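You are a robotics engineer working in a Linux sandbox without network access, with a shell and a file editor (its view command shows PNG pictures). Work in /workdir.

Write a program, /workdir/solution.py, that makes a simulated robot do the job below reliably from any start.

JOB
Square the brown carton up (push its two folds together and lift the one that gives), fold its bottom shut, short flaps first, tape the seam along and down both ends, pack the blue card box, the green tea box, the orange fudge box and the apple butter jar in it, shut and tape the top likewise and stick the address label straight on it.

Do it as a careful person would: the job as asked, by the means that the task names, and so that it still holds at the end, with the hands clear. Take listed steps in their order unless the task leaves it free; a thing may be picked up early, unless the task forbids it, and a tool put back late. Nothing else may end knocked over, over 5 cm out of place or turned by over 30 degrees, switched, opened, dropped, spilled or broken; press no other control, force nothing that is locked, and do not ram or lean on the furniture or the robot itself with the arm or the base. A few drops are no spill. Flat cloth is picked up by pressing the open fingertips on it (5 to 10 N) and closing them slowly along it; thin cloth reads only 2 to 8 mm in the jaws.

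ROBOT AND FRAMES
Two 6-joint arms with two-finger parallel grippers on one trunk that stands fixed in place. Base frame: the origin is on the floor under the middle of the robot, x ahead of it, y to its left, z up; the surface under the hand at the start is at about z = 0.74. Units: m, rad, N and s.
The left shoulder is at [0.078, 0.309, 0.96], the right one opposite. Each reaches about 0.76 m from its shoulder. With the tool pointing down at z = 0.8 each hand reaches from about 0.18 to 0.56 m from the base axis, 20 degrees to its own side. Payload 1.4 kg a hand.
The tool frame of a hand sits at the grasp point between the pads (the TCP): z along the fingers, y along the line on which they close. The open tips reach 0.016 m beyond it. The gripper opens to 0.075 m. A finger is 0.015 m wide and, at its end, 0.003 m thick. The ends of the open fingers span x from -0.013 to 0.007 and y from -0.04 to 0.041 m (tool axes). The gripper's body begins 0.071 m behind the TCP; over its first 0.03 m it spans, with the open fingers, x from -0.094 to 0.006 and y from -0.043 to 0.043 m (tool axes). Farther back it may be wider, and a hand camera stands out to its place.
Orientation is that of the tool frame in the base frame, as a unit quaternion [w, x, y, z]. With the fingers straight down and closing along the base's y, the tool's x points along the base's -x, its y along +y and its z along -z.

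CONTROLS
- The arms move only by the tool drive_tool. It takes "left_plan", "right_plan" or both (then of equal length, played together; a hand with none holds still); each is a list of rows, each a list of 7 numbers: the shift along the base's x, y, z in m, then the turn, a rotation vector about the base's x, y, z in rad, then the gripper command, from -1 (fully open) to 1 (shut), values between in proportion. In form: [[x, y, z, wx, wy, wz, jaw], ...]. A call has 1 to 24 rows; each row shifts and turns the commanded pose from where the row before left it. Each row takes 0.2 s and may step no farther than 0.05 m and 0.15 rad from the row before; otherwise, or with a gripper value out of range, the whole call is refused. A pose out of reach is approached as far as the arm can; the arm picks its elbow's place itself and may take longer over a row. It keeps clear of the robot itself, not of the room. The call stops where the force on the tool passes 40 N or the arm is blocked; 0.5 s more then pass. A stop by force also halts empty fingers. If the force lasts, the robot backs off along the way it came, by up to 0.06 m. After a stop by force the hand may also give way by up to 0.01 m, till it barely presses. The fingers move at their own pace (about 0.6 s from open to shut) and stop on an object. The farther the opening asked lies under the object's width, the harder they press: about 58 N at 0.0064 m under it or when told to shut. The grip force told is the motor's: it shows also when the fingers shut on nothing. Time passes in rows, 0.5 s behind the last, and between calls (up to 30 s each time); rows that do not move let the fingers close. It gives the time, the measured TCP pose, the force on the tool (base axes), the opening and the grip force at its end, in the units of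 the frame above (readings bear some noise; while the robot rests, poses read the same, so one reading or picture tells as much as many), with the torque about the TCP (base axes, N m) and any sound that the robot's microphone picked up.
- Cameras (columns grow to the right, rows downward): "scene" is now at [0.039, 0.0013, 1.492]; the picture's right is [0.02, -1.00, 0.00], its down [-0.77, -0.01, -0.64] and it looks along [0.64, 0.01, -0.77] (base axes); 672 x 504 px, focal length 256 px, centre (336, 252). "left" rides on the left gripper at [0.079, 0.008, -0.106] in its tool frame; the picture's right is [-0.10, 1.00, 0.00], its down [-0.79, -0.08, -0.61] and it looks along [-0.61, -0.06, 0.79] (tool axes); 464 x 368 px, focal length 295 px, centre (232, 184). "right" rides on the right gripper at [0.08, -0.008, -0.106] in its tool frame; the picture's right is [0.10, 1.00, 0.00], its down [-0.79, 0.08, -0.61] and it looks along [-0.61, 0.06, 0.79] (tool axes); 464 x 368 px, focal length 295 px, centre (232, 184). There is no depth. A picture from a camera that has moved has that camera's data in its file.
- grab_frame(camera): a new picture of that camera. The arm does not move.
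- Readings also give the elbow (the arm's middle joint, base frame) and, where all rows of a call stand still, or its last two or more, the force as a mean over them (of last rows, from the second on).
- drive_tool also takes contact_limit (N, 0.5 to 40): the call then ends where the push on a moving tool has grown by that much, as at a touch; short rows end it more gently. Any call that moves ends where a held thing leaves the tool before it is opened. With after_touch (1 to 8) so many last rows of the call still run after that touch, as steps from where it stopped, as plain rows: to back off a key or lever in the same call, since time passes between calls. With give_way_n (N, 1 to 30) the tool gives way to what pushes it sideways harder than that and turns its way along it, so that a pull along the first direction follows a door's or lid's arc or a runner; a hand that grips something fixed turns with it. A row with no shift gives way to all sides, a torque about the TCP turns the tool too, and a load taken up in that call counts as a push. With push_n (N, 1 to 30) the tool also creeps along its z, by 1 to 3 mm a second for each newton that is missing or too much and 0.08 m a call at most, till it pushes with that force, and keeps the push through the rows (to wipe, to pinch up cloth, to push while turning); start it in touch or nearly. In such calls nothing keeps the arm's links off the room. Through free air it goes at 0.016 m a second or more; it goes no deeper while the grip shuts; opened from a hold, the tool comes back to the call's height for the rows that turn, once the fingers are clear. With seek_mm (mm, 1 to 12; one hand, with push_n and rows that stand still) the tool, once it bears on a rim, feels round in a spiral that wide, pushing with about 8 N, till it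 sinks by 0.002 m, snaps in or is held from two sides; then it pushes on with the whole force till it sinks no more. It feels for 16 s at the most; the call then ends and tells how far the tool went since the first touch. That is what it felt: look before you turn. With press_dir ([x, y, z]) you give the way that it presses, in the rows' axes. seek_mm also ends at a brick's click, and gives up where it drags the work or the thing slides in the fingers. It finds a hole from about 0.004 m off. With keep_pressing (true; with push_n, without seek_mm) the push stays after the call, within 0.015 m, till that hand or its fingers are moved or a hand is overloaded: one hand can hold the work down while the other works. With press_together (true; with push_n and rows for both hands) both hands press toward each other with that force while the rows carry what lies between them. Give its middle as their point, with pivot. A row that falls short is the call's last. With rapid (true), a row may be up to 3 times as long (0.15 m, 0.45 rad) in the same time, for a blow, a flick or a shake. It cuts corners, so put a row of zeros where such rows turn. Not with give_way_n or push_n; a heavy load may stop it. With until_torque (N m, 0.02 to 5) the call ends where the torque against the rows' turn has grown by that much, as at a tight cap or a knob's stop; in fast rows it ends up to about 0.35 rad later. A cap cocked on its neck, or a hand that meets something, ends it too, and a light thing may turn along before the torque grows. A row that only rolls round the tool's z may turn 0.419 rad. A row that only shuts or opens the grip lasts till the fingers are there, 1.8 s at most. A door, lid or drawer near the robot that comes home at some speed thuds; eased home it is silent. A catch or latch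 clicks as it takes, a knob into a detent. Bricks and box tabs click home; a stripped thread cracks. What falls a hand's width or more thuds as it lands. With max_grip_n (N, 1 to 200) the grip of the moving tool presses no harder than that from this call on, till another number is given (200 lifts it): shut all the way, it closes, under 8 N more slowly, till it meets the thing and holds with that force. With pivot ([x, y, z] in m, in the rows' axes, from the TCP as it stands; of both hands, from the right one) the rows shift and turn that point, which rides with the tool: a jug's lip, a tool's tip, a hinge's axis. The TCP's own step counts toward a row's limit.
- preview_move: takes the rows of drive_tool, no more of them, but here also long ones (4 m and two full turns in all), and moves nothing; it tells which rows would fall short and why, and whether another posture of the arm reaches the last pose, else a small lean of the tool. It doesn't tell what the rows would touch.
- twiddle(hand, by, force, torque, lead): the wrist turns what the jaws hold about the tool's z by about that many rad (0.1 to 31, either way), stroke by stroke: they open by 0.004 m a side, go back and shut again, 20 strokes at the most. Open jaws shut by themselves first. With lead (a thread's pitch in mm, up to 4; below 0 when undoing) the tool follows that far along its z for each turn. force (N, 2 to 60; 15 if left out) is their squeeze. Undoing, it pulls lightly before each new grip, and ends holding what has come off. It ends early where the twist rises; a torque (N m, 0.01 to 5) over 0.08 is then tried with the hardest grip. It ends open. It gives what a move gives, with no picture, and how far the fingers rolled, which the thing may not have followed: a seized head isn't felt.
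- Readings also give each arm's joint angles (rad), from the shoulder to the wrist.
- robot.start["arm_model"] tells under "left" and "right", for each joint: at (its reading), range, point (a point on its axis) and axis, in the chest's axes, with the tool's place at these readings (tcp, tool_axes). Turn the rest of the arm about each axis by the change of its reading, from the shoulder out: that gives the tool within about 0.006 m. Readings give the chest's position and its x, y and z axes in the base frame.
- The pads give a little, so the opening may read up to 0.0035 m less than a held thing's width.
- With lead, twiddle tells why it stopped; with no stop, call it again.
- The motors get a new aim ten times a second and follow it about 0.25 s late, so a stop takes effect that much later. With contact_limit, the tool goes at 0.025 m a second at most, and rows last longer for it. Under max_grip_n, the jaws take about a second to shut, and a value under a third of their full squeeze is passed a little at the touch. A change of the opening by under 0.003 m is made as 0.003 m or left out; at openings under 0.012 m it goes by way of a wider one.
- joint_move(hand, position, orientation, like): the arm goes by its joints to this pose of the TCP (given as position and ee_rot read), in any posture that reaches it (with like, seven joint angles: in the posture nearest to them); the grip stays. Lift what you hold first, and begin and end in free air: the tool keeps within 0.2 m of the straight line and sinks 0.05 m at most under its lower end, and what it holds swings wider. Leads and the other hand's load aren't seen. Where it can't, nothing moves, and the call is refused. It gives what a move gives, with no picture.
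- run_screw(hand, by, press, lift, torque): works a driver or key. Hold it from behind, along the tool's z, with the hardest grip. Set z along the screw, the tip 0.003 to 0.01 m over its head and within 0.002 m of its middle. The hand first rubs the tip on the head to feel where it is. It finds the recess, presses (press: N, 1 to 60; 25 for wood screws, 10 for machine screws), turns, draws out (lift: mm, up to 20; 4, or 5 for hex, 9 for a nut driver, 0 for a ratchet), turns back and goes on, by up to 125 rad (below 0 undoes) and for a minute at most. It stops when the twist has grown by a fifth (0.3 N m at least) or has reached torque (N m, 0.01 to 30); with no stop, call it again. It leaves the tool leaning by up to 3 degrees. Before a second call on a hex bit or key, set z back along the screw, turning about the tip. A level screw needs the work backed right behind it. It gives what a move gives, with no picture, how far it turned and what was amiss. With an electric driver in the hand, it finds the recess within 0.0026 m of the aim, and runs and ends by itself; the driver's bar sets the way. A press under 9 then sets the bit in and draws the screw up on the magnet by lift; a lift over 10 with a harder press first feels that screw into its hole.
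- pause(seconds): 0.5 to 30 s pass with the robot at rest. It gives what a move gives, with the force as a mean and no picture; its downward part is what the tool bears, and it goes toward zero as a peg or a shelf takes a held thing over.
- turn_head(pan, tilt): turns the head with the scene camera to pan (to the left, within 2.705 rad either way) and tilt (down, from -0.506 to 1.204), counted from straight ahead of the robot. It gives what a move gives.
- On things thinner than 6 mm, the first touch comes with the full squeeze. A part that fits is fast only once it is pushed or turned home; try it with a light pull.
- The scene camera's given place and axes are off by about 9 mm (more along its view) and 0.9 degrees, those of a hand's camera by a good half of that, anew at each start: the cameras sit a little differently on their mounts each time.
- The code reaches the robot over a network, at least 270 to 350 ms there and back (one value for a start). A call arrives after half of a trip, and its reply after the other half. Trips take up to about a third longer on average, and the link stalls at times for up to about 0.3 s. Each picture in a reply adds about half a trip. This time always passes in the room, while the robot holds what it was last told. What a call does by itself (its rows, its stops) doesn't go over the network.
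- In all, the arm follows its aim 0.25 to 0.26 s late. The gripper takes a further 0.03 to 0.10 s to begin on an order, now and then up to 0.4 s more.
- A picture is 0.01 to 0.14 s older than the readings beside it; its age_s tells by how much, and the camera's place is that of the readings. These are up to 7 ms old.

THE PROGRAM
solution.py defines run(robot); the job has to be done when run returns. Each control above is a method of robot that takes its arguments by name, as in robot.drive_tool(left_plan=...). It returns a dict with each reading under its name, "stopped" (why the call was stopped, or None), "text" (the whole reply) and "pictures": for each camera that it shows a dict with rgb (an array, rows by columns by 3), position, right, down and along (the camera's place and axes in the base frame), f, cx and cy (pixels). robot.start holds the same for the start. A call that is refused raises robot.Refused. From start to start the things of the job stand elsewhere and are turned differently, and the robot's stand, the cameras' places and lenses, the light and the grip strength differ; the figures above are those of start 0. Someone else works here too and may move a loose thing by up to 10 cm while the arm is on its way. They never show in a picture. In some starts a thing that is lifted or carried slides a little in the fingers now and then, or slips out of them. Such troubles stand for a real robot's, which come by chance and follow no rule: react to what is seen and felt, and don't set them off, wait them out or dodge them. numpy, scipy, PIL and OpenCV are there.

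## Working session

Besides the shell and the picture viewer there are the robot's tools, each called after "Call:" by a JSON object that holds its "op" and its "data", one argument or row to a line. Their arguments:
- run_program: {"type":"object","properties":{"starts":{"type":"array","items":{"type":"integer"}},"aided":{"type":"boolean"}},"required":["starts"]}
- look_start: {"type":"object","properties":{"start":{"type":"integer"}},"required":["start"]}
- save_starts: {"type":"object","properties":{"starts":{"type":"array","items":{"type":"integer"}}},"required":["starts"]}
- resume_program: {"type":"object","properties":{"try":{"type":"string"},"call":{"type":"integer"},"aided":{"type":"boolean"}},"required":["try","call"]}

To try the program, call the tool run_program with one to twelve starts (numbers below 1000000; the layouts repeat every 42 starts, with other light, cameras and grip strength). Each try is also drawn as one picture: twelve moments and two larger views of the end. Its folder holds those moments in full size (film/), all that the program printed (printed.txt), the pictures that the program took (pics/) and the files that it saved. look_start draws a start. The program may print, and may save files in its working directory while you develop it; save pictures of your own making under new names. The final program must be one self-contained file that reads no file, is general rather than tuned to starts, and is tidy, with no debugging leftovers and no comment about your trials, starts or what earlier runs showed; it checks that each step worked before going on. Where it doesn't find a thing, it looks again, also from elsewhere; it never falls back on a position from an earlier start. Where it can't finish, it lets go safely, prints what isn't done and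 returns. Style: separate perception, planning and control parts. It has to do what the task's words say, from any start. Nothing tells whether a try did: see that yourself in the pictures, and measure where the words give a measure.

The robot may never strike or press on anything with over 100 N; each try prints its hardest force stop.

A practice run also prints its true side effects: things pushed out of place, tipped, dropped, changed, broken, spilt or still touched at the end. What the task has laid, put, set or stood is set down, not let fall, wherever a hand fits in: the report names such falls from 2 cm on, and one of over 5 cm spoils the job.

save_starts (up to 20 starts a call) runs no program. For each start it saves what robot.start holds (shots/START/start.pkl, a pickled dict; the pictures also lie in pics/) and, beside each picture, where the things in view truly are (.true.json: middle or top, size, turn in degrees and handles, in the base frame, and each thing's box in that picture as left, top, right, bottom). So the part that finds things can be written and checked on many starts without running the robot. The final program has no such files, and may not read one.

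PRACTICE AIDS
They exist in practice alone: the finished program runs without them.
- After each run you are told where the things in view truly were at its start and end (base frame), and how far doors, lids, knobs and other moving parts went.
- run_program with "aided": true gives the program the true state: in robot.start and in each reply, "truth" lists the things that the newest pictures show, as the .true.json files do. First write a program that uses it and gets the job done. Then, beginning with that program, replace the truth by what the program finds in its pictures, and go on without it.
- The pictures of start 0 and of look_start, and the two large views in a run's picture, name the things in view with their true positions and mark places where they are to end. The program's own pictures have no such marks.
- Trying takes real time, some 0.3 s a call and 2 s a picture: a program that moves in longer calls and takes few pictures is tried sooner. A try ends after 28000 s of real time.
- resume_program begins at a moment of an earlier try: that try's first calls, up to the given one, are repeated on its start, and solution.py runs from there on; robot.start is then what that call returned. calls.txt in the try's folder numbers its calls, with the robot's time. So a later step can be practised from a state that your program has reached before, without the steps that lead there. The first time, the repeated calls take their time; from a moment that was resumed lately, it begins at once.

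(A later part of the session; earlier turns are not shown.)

Call:
{"op": "run_program", "data": {
  "starts": [6,36,22,17],
  "aided": true
}}

```text
start 6: the program ran to its end; ended at 232 s after 101 calls; force stops 0; side effects: none; picture: runs/055_start6/film.png
truly, at the start (base frame, m): brown carton middle [0.42, -0.267, 0.742], turned -98.0 degrees; blue card box middle [0.307, -0.066, 0.75], turned 102.0 degrees; brown carton inside top [0.376, -0.261, 0.823], turned -98.0 degrees; green tea box middle [0.253, 0.177, 0.759], turned 96.0 degrees; orange fudge box middle [0.351, 0.217, 0.755], turned 136.0 degrees; apple butter jar middle [0.337, 0.037, 0.764], turned -178.0 degrees; address label middle [0.466, 0.014, 0.815], turned -90.0 degrees; brown carton left bottom flap middle [0.338, -0.226, 0.748], turned to 0.0 degrees (shut 90.0, open 0.0); brown carton front bottom flap middle [0.33, -0.255, 0.742], turned to 0.0 degrees (shut 90.0, open 0.0); brown carton back bottom flap middle [0.308, -0.414, 0.751], turned to 0.0 degrees (shut 90.0, open 0.0); brown carton left wall middle [0.424, -0.238, 0.748], turned to 2.0 degrees (shut 90.0, open 0.0); label feeder middle [0.492, 0.014, 0.777], turned -90.0 degrees; brown carton back wall middle [0.399, -0.426, 0.751], turned to 178.0 degrees (shut 90.0, open 0.0); brown carton left top flap middle [0.511, -0.249, 0.748], turned to 0.0 degrees (shut 90.0, open 0.0); brown carton front top flap middle [0.511, -0.28, 0.742], turned to 0.0 degrees (shut 90.0, open 0.0); brown carton back top flap middle [0.489, -0.438, 0.751], turned to 0.0 degrees (shut 90.0, open 0.0)
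truly, at the end (base frame, m): blue card box middle [0.307, -0.066, 0.75], turned 102.0 degrees; brown carton inside top [0.376, -0.261, 0.823], turned -98.0 degrees; green tea box middle [0.253, 0.177, 0.759], turned 96.0 degrees; orange fudge box middle [0.351, 0.217, 0.755], turned 136.0 degrees; apple butter jar middle [0.337, 0.037, 0.764], turned -178.0 degrees; address label middle [0.466, 0.014, 0.815], turned -90.0 degrees; brown carton back bottom flap middle [0.308, -0.414, 0.751], turned to 0.0 degrees (shut 90.0, open 0.0)
truly, parts that move: brown carton left bottom flap turns from 90 (shut) to 0 (open) degrees: 0 at the start, 0 to 0 on the way, 0 at the end; brown carton front bottom flap turns from 90 (shut) to 0 (open) degrees: 0 at the start, 0 to 0 on the way, 0 at the end; brown carton back bottom flap turns from 90 (shut) to 0 (open) degrees: 0 at the start, 0 to 0 on the way, 0 at the end; brown carton left wall turns from 90 (shut) to 0 (open) degrees: 2 at the start, 2 to 2 on the way, 2 at the end; brown carton back wall turns from 90 (shut) to 0 (open) degrees: 178 at the start, 178 to 178 on the way, 178 at the end; brown carton left top flap turns from 90 (shut) to 0 (open) degrees: 0 at the start, 0 to 0 on the way, 0 at the end; brown carton front top flap turns from 90 (shut) to 0 (open) degrees: 0 at the start, 0 to 0 on the way, 0 at the end; brown carton back top flap turns from 90 (shut) to 0 (open) degrees: 0 at the start, 0 to 0 on the way, 0 at the end

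start 36: the program ran to its end; ended at 195 s after 98 calls; force stops 0; side effects: none; picture: runs/055_start36/film.png
truly, at the start (base frame, m): blue card box middle [0.393, -0.004, 0.75], turned -173.0 degrees; brown carton inside top [0.273, -0.2, 0.823], turned -72.0 degrees; green tea box middle [0.301, 0.277, 0.759], turned 173.0 degrees; orange fudge box middle [0.407, 0.176, 0.755], turned 103.0 degrees; apple butter jar middle [0.403, 0.087, 0.764], turned 162.0 degrees; address label middle [0.525, 0.151, 0.815], turned -112.0 degrees; brown carton left wall middle [0.306, -0.158, 0.748], turned to 2.0 degrees (shut 90.0, open 0.0); brown carton left bottom flap middle [0.223, -0.185, 0.748], turned to 0.0 degrees (shut 90.0, open 0.0); brown carton left top flap middle [0.389, -0.131, 0.748], turned to 0.0 degrees (shut 90.0, open 0.0); brown carton front bottom flap middle [0.228, -0.215, 0.742], turned to 0.0 degrees (shut 90.0, open 0.0); brown carton front top flap middle [0.402, -0.158, 0.742], turned to 0.0 degrees (shut 90.0, open 0.0); brown carton back wall middle [0.364, -0.339, 0.751], turned to 178.0 degrees (shut 90.0, open 0.0); brown carton back bottom flap middle [0.277, -0.367, 0.751], turned to 0.0 degrees (shut 90.0, open 0.0); brown carton back top flap middle [0.451, -0.311, 0.751], turned to 0.0 degrees (shut 90.0, open 0.0); leaflet middle [0.634, -0.194, 0.873], turned -88.0 degrees; label feeder middle [0.549, 0.141, 0.777], turned -112.0 degrees
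truly, at the end (base frame, m): blue card box middle [0.393, -0.004, 0.75], turned -173.0 degrees; brown carton inside top [0.273, -0.2, 0.823], turned -72.0 degrees; green tea box middle [0.301, 0.277, 0.759], turned 173.0 degrees; orange fudge box middle [0.407, 0.176, 0.755], turned 103.0 degrees; apple butter jar middle [0.403, 0.087, 0.764], turned 162.0 degrees; address label middle [0.525, 0.151, 0.815], turned -112.0 degrees; brown carton back bottom flap middle [0.277, -0.367, 0.751], turned to 0.0 degrees (shut 90.0, open 0.0); red tape gun middle [0.404, -0.566, 0.769], turned 29.0 degrees
truly, parts that move: brown carton left wall turns from 90 (shut) to 0 (open) degrees: 2 at the start, 2 to 2 on the way, 2 at the end; brown carton left bottom flap turns from 90 (shut) to 0 (open) degrees: 0 at the start, 0 to 0 on the way, 0 at the end; brown carton left top flap turns from 90 (shut) to 0 (open) degrees: 0 at the start, 0 to 0 on the way, 0 at the end; brown carton front bottom flap turns from 90 (shut) to 0 (open) degrees: 0 at the start, 0 to 0 on the way, 0 at the end; brown carton front top flap turns from 90 (shut) to 0 (open) degrees: 0 at the start, 0 to 0 on the way, 0 at the end; brown carton back wall turns from 90 (shut) to 0 (open) degrees: 178 at the start, 178 to 178 on the way, 178 at the end; brown carton back bottom flap turns from 90 (shut) to 0 (open) degrees: 0 at the start, 0 to 0 on the way, 0 at the end; brown carton back top flap turns from 90 (shut) to 0 (open) degrees: 0 at the start, 0 to 0 on the way, 0 at the end

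start 22: the program ran to its end; ended at 223 s after 101 calls; force stops 0; side effects: none; picture: runs/055_start22/film.png
truly, at the start (base frame, m): brown carton middle [0.325, -0.038, 0.742], turned -91.0 degrees; blue card box middle [0.547, 0.069, 0.75], turned -60.0 degrees; brown carton inside top [0.28, -0.037, 0.823], turned -91.0 degrees; green tea box middle [0.284, 0.255, 0.759], turned 98.0 degrees; orange fudge box middle [0.359, 0.276, 0.755], turned -93.0 degrees; apple butter jar middle [0.379, 0.178, 0.764], turned 180.0 degrees; address label middle [0.495, 0.231, 0.815], turned -62.0 degrees; label feeder middle [0.518, 0.243, 0.777], turned -62.0 degrees; brown carton left bottom flap middle [0.238, -0.006, 0.748], turned to 0.0 degrees (shut 90.0, open 0.0); brown carton front bottom flap middle [0.234, -0.036, 0.742], turned to 0.0 degrees (shut 90.0, open 0.0); brown carton left wall middle [0.325, -0.008, 0.748], turned to 2.0 degrees (shut 90.0, open 0.0); brown carton back bottom flap middle [0.231, -0.196, 0.751], turned to 0.0 degrees (shut 90.0, open 0.0); brown carton back wall middle [0.323, -0.198, 0.751], turned to 178.0 degrees (shut 90.0, open 0.0); brown carton left top flap middle [0.413, -0.009, 0.748], turned to 0.0 degrees (shut 90.0, open 0.0); brown carton front top flap middle [0.416, -0.039, 0.742], turned to 0.0 degrees (shut 90.0, open 0.0); brown carton back top flap middle [0.414, -0.199, 0.751], turned to 0.0 degrees (shut 90.0, open 0.0)
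truly, at the end (base frame, m): brown carton middle [0.325, -0.038, 0.742], turned -91.0 degrees; blue card box middle [0.547, 0.069, 0.75], turned -60.0 degrees; brown carton inside top [0.28, -0.037, 0.823], turned -91.0 degrees; green tea box middle [0.284, 0.255, 0.759], turned 98.0 degrees; orange fudge box middle [0.359, 0.276, 0.755], turned -93.0 degrees; apple butter jar middle [0.379, 0.178, 0.764], turned 180.0 degrees; address label middle [0.495, 0.231, 0.815], turned -62.0 degrees
truly, parts that move: brown carton left bottom flap turns from 90 (shut) to 0 (open) degrees: 0 at the start, 0 to 0 on the way, 0 at the end; brown carton front bottom flap turns from 90 (shut) to 0 (open) degrees: 0 at the start, 0 to 0 on the way, 0 at the end; brown carton left wall turns from 90 (shut) to 0 (open) degrees: 2 at the start, 2 to 2 on the way, 2 at the end; brown carton back bottom flap turns from 90 (shut) to 0 (open) degrees: 0 at the start, 0 to 0 on the way, 0 at the end; brown carton back wall turns from 90 (shut) to 0 (open) degrees: 178 at the start, 178 to 178 on the way, 178 at the end; brown carton left top flap turns from 90 (shut) to 0 (open) degrees: 0 at the start, 0 to 0 on the way, 0 at the end; brown carton front top flap turns from 90 (shut) to 0 (open) degrees: 0 at the start, 0 to 0 on the way, 0 at the end; brown carton back top flap turns from 90 (shut) to 0 (open) degrees: 0 at the start, 0 to 0 on the way, 0 at the end

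start 17: the program ran to its end; ended at 228 s after 104 calls; force stops 0; side effects: none; picture: runs/055_start17/film.png
truly, at the start (base frame, m): brown carton middle [0.307, -0.047, 0.742], turned -78.0 degrees; blue card box middle [0.371, 0.151, 0.75], turned -139.0 degrees; brown carton inside top [0.264, -0.057, 0.823], turned -78.0 degrees; green tea box middle [0.259, 0.286, 0.759], turned 43.0 degrees; orange fudge box middle [0.418, 0.27, 0.755], turned 51.0 degrees; apple butter jar middle [0.521, 0.251, 0.764], turned 12.0 degrees; address label middle [0.485, 0.134, 0.815], turned -100.0 degrees; brown carton left wall middle [0.301, -0.018, 0.748], turned to 2.0 degrees (shut 90.0, open 0.0); brown carton left bottom flap middle [0.216, -0.036, 0.748], turned to 0.0 degrees (shut 90.0, open 0.0); brown carton front bottom flap middle [0.218, -0.066, 0.742], turned to 0.0 degrees (shut 90.0, open 0.0); brown carton left top flap middle [0.387, 0.0, 0.748], turned to 0.0 degrees (shut 90.0, open 0.0); brown carton front top flap middle [0.397, -0.028, 0.742], turned to 0.0 degrees (shut 90.0, open 0.0); brown carton back wall middle [0.34, -0.204, 0.751], turned to 178.0 degrees (shut 90.0, open 0.0); brown carton back bottom flap middle [0.251, -0.223, 0.751], turned to 0.0 degrees (shut 90.0, open 0.0); label feeder middle [0.51, 0.13, 0.777], turned -100.0 degrees; brown carton back top flap middle [0.43, -0.185, 0.751], turned to 0.0 degrees (shut 90.0, open 0.0)
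truly, at the end (base frame, m): brown carton middle [0.307, -0.047, 0.742], turned -78.0 degrees; blue card box middle [0.371, 0.151, 0.75], turned -139.0 degrees; brown carton inside top [0.264, -0.057, 0.823], turned -78.0 degrees; green tea box middle [0.259, 0.286, 0.759], turned 43.0 degrees; orange fudge box middle [0.418, 0.27, 0.755], turned 51.0 degrees; apple butter jar middle [0.521, 0.251, 0.764], turned 12.0 degrees; address label middle [0.485, 0.134, 0.815], turned -100.0 degrees
truly, parts that move: brown carton left wall turns from 90 (shut) to 0 (open) degrees: 2 at the start, 2 to 2 on the way, 2 at the end; brown carton left bottom flap turns from 90 (shut) to 0 (open) degrees: 0 at the start, 0 to 0 on the way, 0 at the end; brown carton front bottom flap turns from 90 (shut) to 0 (open) degrees: 0 at the start, 0 to 0 on the way, 0 at the end; brown carton left top flap turns from 90 (shut) to 0 (open) degrees: 0 at the start, 0 to 0 on the way, 0 at the end; brown carton front top flap turns from 90 (shut) to 0 (open) degrees: 0 at the start, 0 to 0 on the way, 0 at the end; brown carton back wall turns from 90 (shut) to 0 (open) degrees: 178 at the start, 178 to 178 on the way, 178 at the end; brown carton back bottom flap turns from 90 (shut) to 0 (open) degrees: 0 at the start, 0 to 0 on the way, 0 at the end; brown carton back top flap turns from 90 (shut) to 0 (open) degrees: 0 at the start, 0 to 0 on the way, 0 at the end
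```

```bash
cd /workdir && cat >> dv.py <<'E'
def pose(e,a):
    from core import Frame,V,Rotation
    w,x,y,z=e[a.name+'_ee_rot']; return Frame(V(*e[a.name+'_position']),Rotation.from_quat([x,y,z,w]).as_matrix())
def joints(e,a): return np.array(e[a.name+'_joint angles'])[[0,1,3,4,5,6]]
np.set_printoptions(precision=1,suppress=True,linewidth=200)
E
cat > t_pnp.py <<'E'
from dv import *
from core import *
OUT={}
for n,L in logs('055'):
    T={}
    for e in L: T.update(e['T'])
    G=[replace(g,x=T[g.name]['centre'][0],y=T[g.name]['centre'][1],yaw=T[g.name]['yaw']) for g in GOODS[:3]]
    H={g.name:g.boxes()[0].corners() for g in G}; j=T['apple butter jar']['centre']; a_=np.arange(0,360,5)
    H['apple butter jar']=np.vstack([vectors(j[0]+r*cosd(a_),j[1]+r*sind(a_),z) for r,z in((.0235,.74),(.024,.788))])
    t=T['label feeder']
    for e in L:
        v=View(e['pic']); o,A=v.origin,v.axes; h,w=v.shape
        B=[(H[k],V(*e['T'][k]['box'])-.5) for k in H if k in e['T'] and 'box' in e['T'][k]]
        def res(z,prior=1):
            v.origin=o+z[:3]; v.axes=turn_of(z[3:])@A; r=[]
            for P,b in B:
                u=v.project(P); m=np.r_[u.min(0),u.max(0)]
                if (m[:2]>1).all() and m[2]<w-2 and m[3]<h-2: r+=list(m-b)
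                else: r+=[0]*4
            return np.r_[r,z[:3]/.02,z[3:]/.08]
        s=least_squares(res,np.zeros(6),loss='soft_l1',f_scale=3); s=least_squares(res,s.x,loss='cauchy',f_scale=.8); r=res(s.x)[:-6]; good=((abs(r)<1.3)&(r!=0)).sum()
        if e['camera']!='scene' and good>=11:
            a=LEFT if e['camera']=='left' else RIGHT; P=pose(e,a); tip=v.origin+v.axes@A.T@(P.place(TIP)-o)-P.place(TIP)
            OUT.setdefault((n,a.name),[]).append((joints(e,a),o,A,v.origin,v.axes,P.origin,P.axes))
            if n in(36,6): print(n,a.name,good,'q',joints(e,a),'tip',tip*1000,'rot(tool)',np.degrees(s.x[3:]@P.axes))
pickle.dump(OUT,open('/tmp/pnp.pkl','wb')); print({k:len(v) for k,v in OUT.items()})
E
python t_pnp.py
```

```text
{}
```

```bash
cd /workdir && python - <<'E'
from dv import *
ims=[]
for n,L in logs('055','36'):
    for e in L:
        if e['camera']!='scene':
            im=e['pic']['rgb'].copy()
            for k,t in e['T'].items():
                if 'box' in t and 'carton' not in k: cv2.rectangle(im,tuple(t['box'][:2]),tuple(t['box'][2:]),(255,0,0),1)
            ims.append(im)
    print([(k,t.get('box')) for k,t in L[1]['T'].items()][:6], L[1]['camera'], len(ims))
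mont([cv2.resize(i,None,fx=.7,fy=.7) for i in ims[:8]],4)
E
```

```text
[('brown carton', None), ('blue card box', None), ('brown carton inside', None), ('green tea box', None), ('orange fudge box', None), ('apple butter jar', None)] left 24
```

View /workdir/v/a.png

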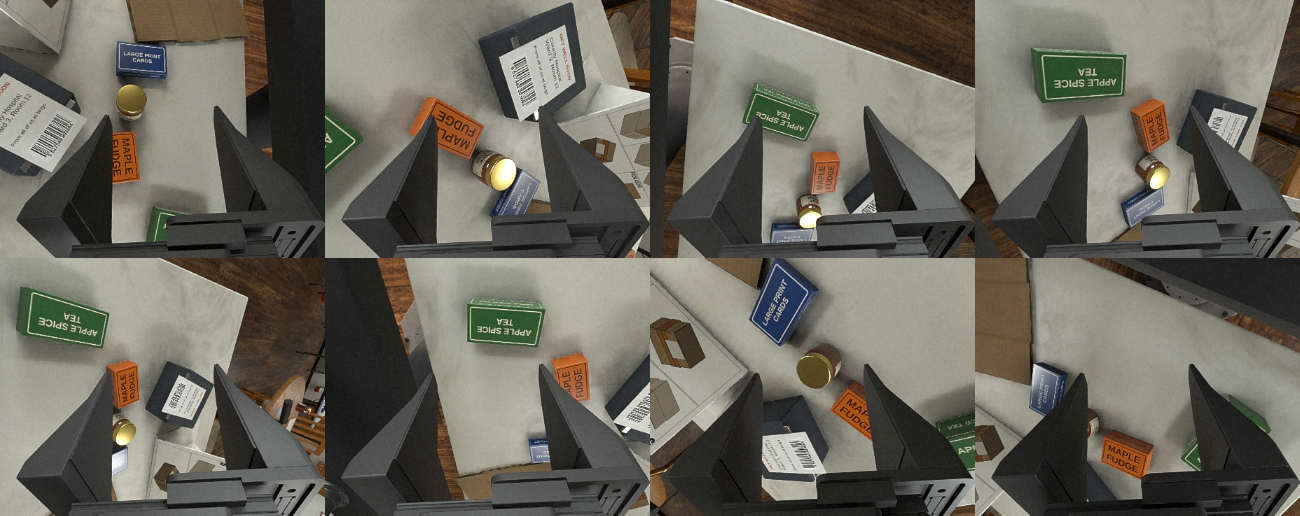

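```bash
cd /workdir && ls runs/055_start36 runs/055_start36/pics | head -30
```

```text
runs/055_start36:
calls.pkl
calls.txt
film
film.png
log.pkl
pics
printed.txt
solution.py

runs/055_start36/pics:
000_left.json
000_left.png
000_right.json
000_right.png
000_scene.json
000_scene.png
005_scene.json
005_scene.png
010_left.json
010_left.png
011_scene.json
011_scene.png
018_left.json
018_left.png
022_left.json
022_left.png
023_scene.json
023_scene.png
026_left.json
```

```bash
cd /workdir && cat > t_pnp.py <<'E'
from dv import *
from core import *
from scipy.ndimage import map_coordinates
OUT={}; ims=[]
def edges(v,P,like,hid,R):
    u=v.project(P); idx=cv2.convexHull(np.float32(u),returnPoints=False)[:,0]; X=[];N=[]
    for i,j in zip(idx,np.roll(idx,-1)):
        d=u[j]-u[i]; k=max(1,int(length(d)/3)); t=(np.arange(k)+.5)/k; X.append(P[i]+np.outer(t,P[j]-P[i])); n=V(d[1],-d[0])/length(d); n*=np.sign(n@(u[i]-u.mean(0))); N.append(np.tile(n,(k,1)))
    X=np.vstack(X);N=np.vstack(N); s=np.arange(-R-3,R+3.1,.5); U=v.project(X); S=U[:,None]+N[:,None]*s[:,None]
    pr=map_coordinates(like,S.T[::-1],order=1).T; h=map_coordinates(np.float32(hid),S.T[::-1],order=1,cval=1).T
    k=np.r_[np.linspace(.3,1,5),0,-np.linspace(1,.3,5)]; k/=k[:5].sum(); r=cv2.filter2D(pr,-1,k[None],borderType=cv2.BORDER_REPLICATE); hh=cv2.dilate(h,np.ones((1,11)))
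    r[hh>0]=0; r[:,:5]=r[:,-5:]=0; b=(r-.004*abs(s)).argmax(1); ok=r[np.arange(len(b)),b]>.5
    return X[ok],N[ok],(U+N*s[b][:,None])[ok]
for n,L in logs('055'):
    T={}
    for e in L: T.update(e['T'])
    G=[replace(g,x=T[g.name]['centre'][0],y=T[g.name]['centre'][1],yaw=T[g.name]['yaw']) for g in GOODS]
    for e in L:
        v=View(e['pic']); o,A=v.origin,v.axes
        hid=np.zeros(v.shape,bool)
        if e['camera']!='scene':
            a=LEFT if e['camera']=='left' else RIGHT; P=pose(e,a)
            fing=[P.place(np.array([(.007,s*.036,.018),(-.009,s*.036,.018),(.007,s*.036,-.08),(-.09,s*.036,-.08),(.007,s*.065,-.06),(-.05,s*.06,-.05),(-.009,s*.042,.018)])) for s in(-1,1)]
            hid=v.mask(fing+[P.box((-.094,-.07,-.1),(-.03,.07,-.065)).corners()],6)
        like=[np.float32(filled(v.tinted(g.tint,*g.tolerance))) for g in G[:3]]
        z=np.zeros(6)
        for R in((20,12,6,3,3) if e['camera']!='scene' else (6,3,3)):
            E=[edges(v,g.boxes()[0].corners(),l,hid,R) for g,l in zip(G,like)]; X,N,U=map(np.vstack,zip(*E))
            def res(z):
                v.origin=o+z[:3]; v.axes=turn_of(z[3:6])@A; return np.r_[((v.project(X)-U)*N).sum(1)*.5,z[:3]/.03,z[3:]/.1]
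            s=least_squares(res,z,loss='cauchy',f_scale=R/6); z=s.x; r=res(z)[:-6]*2
        if e['camera']=='scene': continue
        J=s.jac; C=np.linalg.inv(J.T@J); cnt=[len(x[0]) for x in E]
        tip=v.origin+v.axes@A.T@(P.place(TIP)-o)-P.place(TIP)
        if sorted(cnt)[1]>22 and np.median(abs(r))<.6:
            OUT.setdefault((n,a.name),[]).append((joints(e,a),o,A,v.origin,v.axes,P.origin,P.axes,J.T@J))
            if n in(36,6): print(n,a.name,cnt,'q',joints(e,a),'tip',tip*1000,'rot(tool)',np.degrees(z[3:]@P.axes),'sd',np.degrees(np.sqrt(np.diag(C))[3:]))
        if n==36:
            im=e['pic']['rgb'].copy(); im[hid]//=2
            for g in G: cv2.polylines(im,[cv2.convexHull(np.int32(v.project(g.hulls()[0])*16))],True,(0,255,255),1,cv2.LINE_AA,4)
            ims.append(cv2.resize(im,None,fx=.7,fy=.7))
mont(ims[:8],4)
pickle.dump(OUT,open('/tmp/pnp.pkl','wb')); print({k:len(v) for k,v in OUT.items()})
E
python t_pnp.py
```

```text
6 left [13, 55, 53] q [ 1.2  0.2  2.1  1.1  2.5 -0.7] tip [13.9  1.3  2.7] rot(tool) [0.5 1.7 0.2] sd [0.8 1.2 0.3]
6 left [9, 62, 44] q [ 1.4 -0.5  2.7  0.7  2.5 -1.6] tip [ 8.2 19.1  5.4] rot(tool) [-1.3  0.3 -2.7] sd [0.5 0.9 0.3]
6 left [0, 52, 29] q [ 1.1  0.5  1.7  1.2  2.3 -1.8] tip [-6.5  7.9  1.1] rot(tool) [-0.8  3.8 -2. ] sd [3.6 3.4 1.5]
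6 left [78, 24, 0] q [0.4 0.5 1.7 1.2 0.9 0.9] tip [-3.   6.3 -5.1] rot(tool) [-1.8 -2.5 -1.9] sd [0.8 2.  0.1]
6 left [73, 34, 0] q [0.2 0.4 1.9 1.  0.6 0.9] tip [-6.1  4.6 -7.3] rot(tool) [-0.6 -2.1 -1. ] sd [1.8 3.  0.5]
6 left [20, 35, 55] q [ 1.2 -0.3  2.4  0.9  2.4 -1.2] tip [8.7 4.7 0.6] rot(tool) [ 0.9  1.8 -0.2] sd [0.5 1.3 0.3]
6 left [0, 64, 50] q [ 0.  -0.6  2.6  0.6  1.4 -1.2] tip [ 2.3  3.4 -5.8] rot(tool) [ 1.2  1.3 -2.5] sd [3.1 1.3 0.6]
6 left [43, 123, 65] q [ 0.2  0.2  2.1  1.2  1.  -0.7] tip [ 3.4  4.2 -3.5] rot(tool) [-0.8  1.6 -2.2] sd [0.4 0.4 0.2]
6 left [82, 29, 6] q [0.4 0.1 2.1 0.8 0.8 1.6] tip [ -4.    9.7 -11. ] rot(tool) [-0.2 -1.6 -1.8] sd [1.5 2.  0.2]
6 left [103, 54, 46] q [0.8 0.5 1.7 1.2 1.3 1.7] tip [ 1.3 15.6  7. ] rot(tool) [-0.9 -0.3 -0.5] sd [0.4 0.8 0.2]
6 left [22, 84, 98] q [ 1.1 -0.5  2.7  0.4  2.3 -0.8] tip [10.7  8.2  2.7] rot(tool) [ 1.3  1.5 -0.4] sd [0.3 0.4 0.2]
6 left [42, 61, 73] q [ 0.4 -0.7  2.6  0.8  1.7 -1.1] tip [ 2.   4.2 -6.3] rot(tool) [ 0.2  1.1 -1.5] sd [0.4 0.7 0.2]
6 left [31, 58, 115] q [ 0.8 -0.2  2.7  0.1  2.1 -1.1] tip [ 4.9  6.9 -3.2] rot(tool) [-0.1  2.  -0.8] sd [0.3 0.7 0.2]
6 left [42, 91, 77] q [ 0.6 -0.1  2.2  1.   1.7 -1. ] tip [-0.6  7.8 -3.7] rot(tool) [-1.1  0.7 -2.1] sd [0.5 0.7 0.2]
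6 left [37, 70, 77] q [ 0.8 -0.3  2.4  0.9  2.  -0.8] tip [ 7.6  6.4 -0. ] rot(tool) [ 0.5  2.  -0.8] sd [0.4 1.  0.2]
6 right [49, 24, 0] q [ 0.9  0.4  2.   0.3  1.9 -1.6] tip [1.9 9.2 3.1] rot(tool) [-3.7  2.3 -2.8] sd [0.8 3.  0.4]
6 right [74, 29, 31] q [ 0.8  0.2  1.9  0.9  1.8 -1. ] tip [-6.1  4.1 -0.1] rot(tool) [0.5 1.8 0.1] sd [0.5 1.  0.2]
6 right [0, 71, 58] q [0.6 0.2 2.2 0.1 0.7 1.3] tip [15.2  2.3 14.8] rot(tool) [ 2.1 -0.8  3.2] sd [1.9 1.  0.5]
6 right [0, 63, 55] q [1.  0.5 1.4 0.9 1.1 1.7] tip [22.3 -6.3 10.5] rot(tool) [0.2 1.9 2. ] sd [2.3 1.1 0.5]
6 right [0, 101, 41] q [0.7 0.9 1.3 0.9 0.8 1.5] tip [  6.2   0.2 -11.5] rot(tool) [-1.6 -2.   1. ] sd [2.1 1.1 0.6]
36 left [73, 30, 37] q [-0.1  0.4  1.9  1.1  0.6  1.6] tip [-3.1  0.7 -7.3] rot(tool) [-1.2 -1.3 -0.1] sd [1.1 1.  0.2]
36 left [27, 51, 67] q [ 0.5 -0.   2.6 -0.2  1.8 -1.7] tip [-1.5  8.9  1.8] rot(tool) [-0.2  2.8  1.7] sd [0.6 1.7 0.5]
36 left [10, 82, 28] q [ 0.2 -0.2  2.2  1.   1.8 -1. ] tip [-0.7  5.   5.3] rot(tool) [0.4 2.5 0.8] sd [0.4 1.  0.4]
36 left [43, 128, 50] q [ 0.7 -0.4  2.6  0.6  2.  -0.9] tip [ 3.9 13.2  4.9] rot(tool) [0.4 1.8 1.6] sd [0.4 0.8 0.3]
36 left [2, 124, 37] q [ 0.7 -0.4  2.4  0.8  2.2 -0.5] tip [-2.3  7.7  4. ] rot(tool) [-2.7  2.3  1.8] sd [1.2 1.4 0.2]
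36 left [15, 108, 28] q [ 0.3 -0.1  2.1  1.2  1.6 -1.3] tip [6.  8.3 4.6] rot(tool) [1.7 2.1 0.7] sd [0.5 0.9 0.3]
36 left [102, 12, 38] q [0.4 0.1 2.2 0.5 1.2 1.3] tip [-4.6  7.2 -7.8] rot(tool) [-2.  -1.5  1.3] sd [1.  1.  0.7]
36 left [23, 16, 73] q [0.1 0.1 2.2 1.  1.  0.5] tip [-4.8  0.9 17.5] rot(tool) [-4.3  1.6 -1.9] sd [0.8 1.4 0.7]
36 left [0, 109, 49] q [ 0.2  0.   2.1  1.1  1.5 -0.2] tip [-4.9  6.5  2.2] rot(tool) [-2.5  1.2  0.1] sd [1.3 1.3 0.3]
36 left [42, 25, 31] q [-0.   0.6  1.8  1.1  0.7 -0. ] tip [-5.4 -0.5  3.1] rot(tool) [-3.9  0.9 -1. ] sd [1.2 2.  0.6]
36 left [71, 16, 37] q [-0.   0.1  2.3  0.7  0.7  1.3] tip [-23.   -4.2 -11.7] rot(tool) [ 1.4 -3.6  4.2] sd [0.9 1.7 0.5]
36 left [76, 0, 59] q [ 0.7 -0.6  2.5  0.5  1.5  1.8] tip [ -9.1   1.2 -17.6] rot(tool) [-0.1 -5.1  1.6] sd [0.9 1.4 0.9]
36 left [96, 31, 31] q [ 0.5 -0.1  2.4  0.6  1.3  1.5] tip [-5.6  8.1 -6.7] rot(tool) [-1.3 -2.6  1.2] sd [0.9 0.7 0.6]
36 left [43, 0, 29] q [-0.5  0.   2.4  1.2  0.4  0. ] tip [-25.2 -10.9  -0.4] rot(tool) [-1.9 -1.6  1.7] sd [1.8 1.9 1.9]
36 left [82, 1, 49] q [0.1 0.1 2.1 0.7 0.9 1.3] tip [-9.4 -0.8 -4.9] rot(tool) [-1.6 -3.   0.6] sd [0.6 1.9 0.3]
36 left [0, 113, 58] q [ 0.3 -0.4  2.4  0.9  1.7 -0.3] tip [-3.9  9.6  4. ] rot(tool) [-1.   2.5  0.8] sd [0.9 1.3 0.3]
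36 left [0, 107, 45] q [-0.   0.1  2.1  1.   1.3 -0.4] tip [-4.1  5.4  3.9] rot(tool) [-1.8  1.9  0.1] sd [0.9 1.1 0.3]
36 left [31, 126, 27] q [ 0.1 -0.1  2.4  0.6  1.6 -1. ] tip [-1.2  9.7  2.1] rot(tool) [1.  2.  0.1] sd [0.4 0.9 0.3]
{(6, 'left'): 15, (6, 'right'): 5, (17, 'left'): 17, (17, 'right'): 6, (22, 'left'): 10, (22, 'right'): 4, (36, 'left'): 18}
```

```bash
cd /workdir && cat > t_err.py <<'E'
from dv import *
from core import *
OUT=pickle.load(open('/tmp/pnp.pkl','rb')); K=[k for k in OUT if k[1]=='left']
def grav(a,q):
    tcp,R,P,A=a.chain(q); M=[(1.5,(P[1]+P[2])/2,2),(1.0,(P[2]+P[3])/2,3),(.45,P[4],4),(.35,P[4]+R@V(0,0,.03),5),(.7,tcp+R@V(-.03,0,-.09),6)]
    return np.array([sum(np.cross(A[j],c-P[j])[2]*-9.81*m for m,c,n in M if j<n) for j in range(6)])
for mode in('none','off','flex','play','both'):
    def res(z,show=False):
        r=[]; g=z[-12:]
        for i,k in enumerate(K):
            d=z[12*i:12*i+6]*(mode!='none'); m=z[12*i+6:12*i+12]; a=LEFT
            for q,o,A,o2,A2,p,R,H in OUT[k]:
                t=grav(a,q); dq=d+g[:6]*t*(mode in('flex','both'))+g[6:]*np.tanh(t/.05)*(mode in('play','both'))
                p0,R0=a.chain(q)[:2]; p1,R1=a.chain(q+dq)[:2]; D=R1@R0.T
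                oo=p+(p1-p0)+D@(o-p)+R@m[:3]; AA=turn_of(R@m[3:])@D@A
                e=np.r_[oo-o2,turn_between(A2,AA)]; C=np.linalg.inv(H)+np.diag([.0007**2]*3+[.003**2]*3); w=np.linalg.cholesky(np.linalg.inv(C)).T@e; r+=list(w)
            r+=list(z[12*i:12*i+6]/.05)+list(m[:3]/.004)+list(m[3:]/.008)
            if show: print('   ',k,'off',np.degrees(d),'mount',m[:3]*1000,np.degrees(m[3:]))
        if show: print('    flex deg/Nm',np.round(np.degrees(g[:6]),2).tolist(),'play',np.degrees(g[6:]))
        return np.r_[r,g/.05]
    s=least_squares(res,np.zeros(12*len(K)+12),loss='cauchy',f_scale=2,max_nfev=15); print(mode,round(s.cost),len(s.fun)); mode in('off','both','play') and res(s.x,True)
E
time python t_err.py
```

```text
none 711 420
off 302 420
    (6, 'left') off [-0.8  0.  -0.2  1.3  1.4  0.6] mount [-2.6  3.2  5. ] [-0.3 -0.2 -0.1]
    (17, 'left') off [-0.1 -0.1 -1.   2.4 -0.6 -3.2] mount [-3.2  2.7  6.4] [0.2 0.1 0.8]
    (22, 'left') off [ 0.   0.8 -2.7  4.5  1.7 -0.3] mount [-7.1  8.6  5.4] [ 0.4  0.8 -0.1]
    (36, 'left') off [ 0.  -0.2 -0.8  2.6  1.8 -0.7] mount [ 0.6 -1.2  3. ] [-0.9 -0.1  0. ]
    flex deg/Nm [0.0, 0.0, 0.0, 0.0, 0.0, 0.0] play [0. 0. 0. 0. 0. 0.]
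flex 270 420
play 287 420
    (6, 'left') off [-0.9 -0.2  0.6  1.5  1.3  0.5] mount [-2.8  3.5  5.7] [-0.4 -0.1 -0.2]
    (17, 'left') off [-0.1 -0.1 -0.2  2.  -0.6 -2.6] mount [-3.3  2.9  5.7] [0.1 0.2 1.3]
    (22, 'left') off [ 0.2  0.3 -1.2  3.8  1.9 -0.1] mount [-8.2  8.7  5.1] [ 0.5  1.1 -0.1]
    (36, 'left') off [ 0.1 -0.1 -0.   2.3  1.9 -0.5] mount [ 1.6 -1.3  2.9] [-0.9 -0.1  0.1]
    flex deg/Nm [-0.0, -0.0, 0.0, 0.0, 0.0, -0.0] play [ 0.  -0.1 -0.8  0.3  0.1 -0.1]
both 263 420
    (6, 'left') off [-0.9 -0.3  1.   1.7  1.3  0.6] mount [-2.5  3.9  6.6] [-0.5 -0.4 -0.1]
    (17, 'left') off [-0.2  0.2  0.   2.2 -0.7 -3.5] mount [-2.2  1.5  6. ] [ 0.1 -0.   0.6]
    (22, 'left') off [ 0.1  1.  -1.7  4.7  1.7 -0.1] mount [-5.9  8.1  6.6] [ 0.3  0.6 -0.1]
    (36, 'left') off [ 0.2 -0.1  0.3  2.3  2.1 -0.5] mount [ 3.  -0.4  3.1] [-0.7 -0.2 -0. ]
    flex deg/Nm [0.0, -0.12, -0.26, 0.67, -1.09, -0.06] play [ 0.   0.8 -0.2  0.1  0.4  0.1]
real	2m49.434s
user	2m55.042s
sys	0m0.063s
```

```bash
cd /workdir && cat lay.py | head -40; python - <<'E'
from dv import *
from core import *
for n,L in logs('055','36'):
    print(np.array([[*(LEFT.chain(joints(e,LEFT))[0]-pose(e,LEFT).origin)*1000,np.degrees(length(turn_between(LEFT.chain(joints(e,LEFT))[1],pose(e,LEFT).axes)))] for e in L[:12]]).T)
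    print(L[3]['left_joint angles'],L[3]['left_position'],L[3]['left_ee_rot'],L[3].keys())
E
```

```text
import json,glob,numpy as np,cv2
S=300; W,H=330,250; im=np.full((H*7,W*6,3),255,np.uint8)
for n in range(42):
    T={t['name']:t for f in glob.glob(f'shots/{n}/pics/*.true.json') for t in json.load(open(f))['things']}
    ox,oy=W*(n%6),H*(n//6)
    P=lambda x,y:(int(ox+(0.38-y)*S),int(oy+(0.9-x)*S))
    def rect(c,sz,yaw,col,f=1):
        a=np.radians(yaw);u=np.array([np.cos(a),np.sin(a)]);v=np.array([-u[1],u[0]])
        pts=np.array([P(*(np.array(c[:2])+u*i*sz[0]/2+v*j*sz[1]/2)) for i,j in((1,1),(1,-1),(-1,-1),(-1,1))])
        cv2.fillPoly(im,[pts],col) if f else cv2.polylines(im,[pts],True,col)
    rect((.1,-.1),(.12,.9),0,(200,200,200))
    for k,col in(('blue card box',(255,0,0)),('green tea box',(0,160,0)),('orange fudge box',(0,120,255)),('apple butter jar',(0,200,200)),('label feeder',(60,60,60)),('leaflet',(200,160,160)),('red tape gun',(0,0,255))):
        if k in T: rect(T[k]['centre'],T[k]['size'],T[k]['yaw'],col)
    I=T['brown carton inside']; a=np.radians(I['yaw']);u=np.array([np.cos(a),np.sin(a)]);v=np.array([-u[1],u[0]])
    rect(np.array(I['top'][:2])+v*.045+u*.08,(.38,.262),I['yaw'],(80,120,160))
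    rect((.40,-.2),(.262,.38),0,(0,0,0),0)
    cv2.putText(im,str(n),(ox+3,oy+14),0,.5,0); cv2.rectangle(im,(ox,oy),(ox+W,oy+H),0)
cv2.imwrite('v/a.png',cv2.resize(im,None,fx=.75,fy=.75,interpolation=cv2.INTER_AREA))
[[-0.2 -0.1 -0.1  0.1 -0.  -0.  -0.   0.1  0.1 -0.3 -0.2 -0.2]
 [ 0.6  0.3  0.3 -0.1  0.2  0.2  0.1 -0.3 -0.3 -0.2  0.2  0.2]
 [ 0.3 -0.2 -0.2 -0.3 -0.3 -0.3 -0.2 -0.  -0.  -0.2 -0.4 -0.4]
 [ 0.   0.   0.   0.1  0.1  0.1  0.1  0.1  0.1  0.1  0.1  0.1]]
[0.515, -0.031, 0.0, 2.648, -0.222, 1.834, -1.717] [0.4002, 0.2054, 0.8826] [0.229, 0.808, 0.448, 0.306] dict_keys(['stopped', 'time', 'left_position', 'left_ee_rot', 'left_force', 'left_wrist_torque', 'left_finger_gap', 'left_finger_force', 'left_joint angles', 'left_elbow', 'right_position', 'right_ee_rot', 'right_force', 'right_wrist_torque', 'right_finger_gap', 'right_finger_force', 'right_joint angles', 'right_elbow', 'chest position', 'chest axes', 'head pan, tilt', 'truth', "left joints allow a turn about the tool's z of", "right joints allow a turn about the tool's z of", 'taken', 'left_mean force', 'right_mean force', 'pic', 'camera', 'n', 'note', 'T'])
```

```bash
cd /workdir && cat > t_cov.py <<'E'
from dv import *
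from core import *
n,L=next(logs('055','36')); v=View(L[0]['pic']); rng=np.random.default_rng(0)
sd=np.r_[.004,.004,.007,np.radians([.5]*3),np.tile(np.radians([.5,.5,1,1.8,1.8,1.8]),2)]
def sample(a,zlo,n):
    q=rng.uniform(Arm.LOW+.15,Arm.HIGH-.15,(300000,6)); p,R=a.chain(q)[:2]; p=p+R@TIP
    ok=(p[:,0]>.24)&(p[:,0]<.52)&(a.side*(p[:,1]+.13)>-.12)&(abs(p[:,1]+.13)<.42)&(p[:,2]>zlo)&(p[:,2]<1)&(R[:,2,2]<(-.4 if zlo<.8 else 0))&(a.solve(p-R@TIP,R)[1]>.15)
    q,p,R=q[ok],p[ok],R[ok]
    if zlo>.8:
        ray=v.origin-p; ray/=length(ray)[:,None]; c,r=a.balls(q); d=c-p[:,None]; t=(d*ray[:,None]).sum(-1).clip(0); ok=((length(d-t[...,None]*ray[:,None])-r)[:,8:]>.02).all(1); q,p=q[ok],p[ok]
    return q[:n],p[:n]
def H(a,q,p):
    l=(p-v.origin)@v.axes; Jp=np.stack([np.c_[np.ones(len(l)),0*l[:,0],-l[:,0]/l[:,2]],np.c_[0*l[:,0],np.ones(len(l)),-l[:,1]/l[:,2]]],1)*(v.focal/l[:,2])[:,None,None]
    D=np.zeros((len(q),3,18)); D[:,:,:3]=-np.eye(3); D[:,:,3:6]=np.swapaxes(np.cross(l[:,None],np.eye(3)),1,2); k=6 if a is LEFT else 12
    Jq=np.swapaxes(a.jacobian(q,TIP),1,2); D[:,:,k:k+6]=v.axes.T@Jq
    E=v.axes@D; ray=(p-v.origin); ray/=ray[:,2:]; cam=E.copy(); cam[:,:,6:]=0; E=E-ray[:,:,None]*cam[:,2:3]
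    return Jp@D,E,np.pad(Jq[:,2:3],((0,0),(0,0),(k,12-k)))
C0=np.diag(sd**2); cand={a:H(a,*sample(a,.85,400)) for a in ARMS}; TG=np.concatenate([H(a,*sample(a,.75,200))[1] for a in ARMS]); Q=np.einsum('nij,nik->jk',TG,TG)/len(TG)
def upd(C,h,s): return C-C@np.swapaxes(h,-1,-2)@np.linalg.inv(h@C@np.swapaxes(h,-1,-2)+s**2*np.eye(h.shape[-2]))@h@C
for greedy in(1,0):
    C=C0
    for i in range(13):
        if i in(0,3,4,6,8,12):
            Ct=C
            for a in ARMS: Ct=upd(Ct,H(a,*sample(a,.75,1))[2][0],.0015)
            print(greedy,i,[np.sqrt(np.einsum('nij,jk,nik->i',TG,c,TG)/len(TG))*1000 for c in(C,Ct)],np.degrees(np.sqrt(np.diag(C))[6:12]))
        for a in ARMS:
            Cs=upd(C,cand[a][0],.6); C=Cs[np.einsum('njk,kj->n',Cs,Q).argmin() if greedy else rng.integers(400)]
E
python t_cov.py
```

```text
1 0 [array([11.7, 11.1,  7.2]), array([10.3, 10. ,  4.5])] [0.5 0.5 1.  1.8 1.8 1.8]
1 3 [array([2.1, 2.1, 2.6]), array([1.9, 1.9, 2. ])] [0.3 0.5 0.6 0.9 0.6 1.5]
1 4 [array([1.6, 1.4, 2. ]), array([1.4, 1.3, 1.7])] [0.2 0.4 0.6 0.9 0.4 1. ]
1 6 [array([1.2, 1.1, 1.5]), array([1.1, 1. , 1.3])] [0.1 0.3 0.3 0.3 0.3 0.7]
1 8 [array([1. , 0.9, 1.3]), array([1. , 0.9, 1.2])] [0.1 0.2 0.2 0.3 0.3 0.6]
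1 12 [array([0.8, 0.7, 1.1]), array([0.8, 0.7, 1. ])] [0.1 0.2 0.2 0.3 0.2 0.5]
0 0 [array([11.7, 11.1,  7.2]), array([11.6, 10.5,  6.2])] [0.5 0.5 1.  1.8 1.8 1.8]
0 3 [array([2.3, 2.6, 3.1]), array([2. , 2.3, 2.3])] [0.2 0.4 0.7 1.1 0.7 1.3]
0 4 [array([2. , 2.2, 2.8]), array([1.8, 1.8, 2.1])] [0.2 0.4 0.6 1.  0.7 1.3]
0 6 [array([1.6, 1.5, 2.2]), array([1.4, 1.2, 1.8])] [0.2 0.3 0.4 0.6 0.4 0.9]
0 8 [array([1.4, 1.3, 2. ]), array([1.2, 1.2, 1.5])] [0.2 0.3 0.4 0.6 0.4 0.9]
0 12 [array([1.2, 1.1, 1.7]), array([1.1, 0.9, 1.3])] [0.1 0.3 0.3 0.5 0.2 0.7]
```

```bash
cd /workdir && python - <<'E'
from dv import *
ims=[cv2.imread(f'/workdir/shots/{n}/pics/000_scene.png')[60:360,130:640,::-1] for n in range(42)]
mont([cv2.resize(i,None,fx=.5,fy=.5,interpolation=cv2.INTER_AREA) for i in ims],6)
import json,glob
print({t['name'] for f in glob.glob('shots/*/pics/*.true.json') for t in json.load(open(f))['things'] if 'carton' not in t['name']})
E
```

```text
{'orange fudge box', 'label feeder', 'address label', 'red tape gun', 'leaflet', 'green tea box', 'blue card box', 'apple butter jar'}
```

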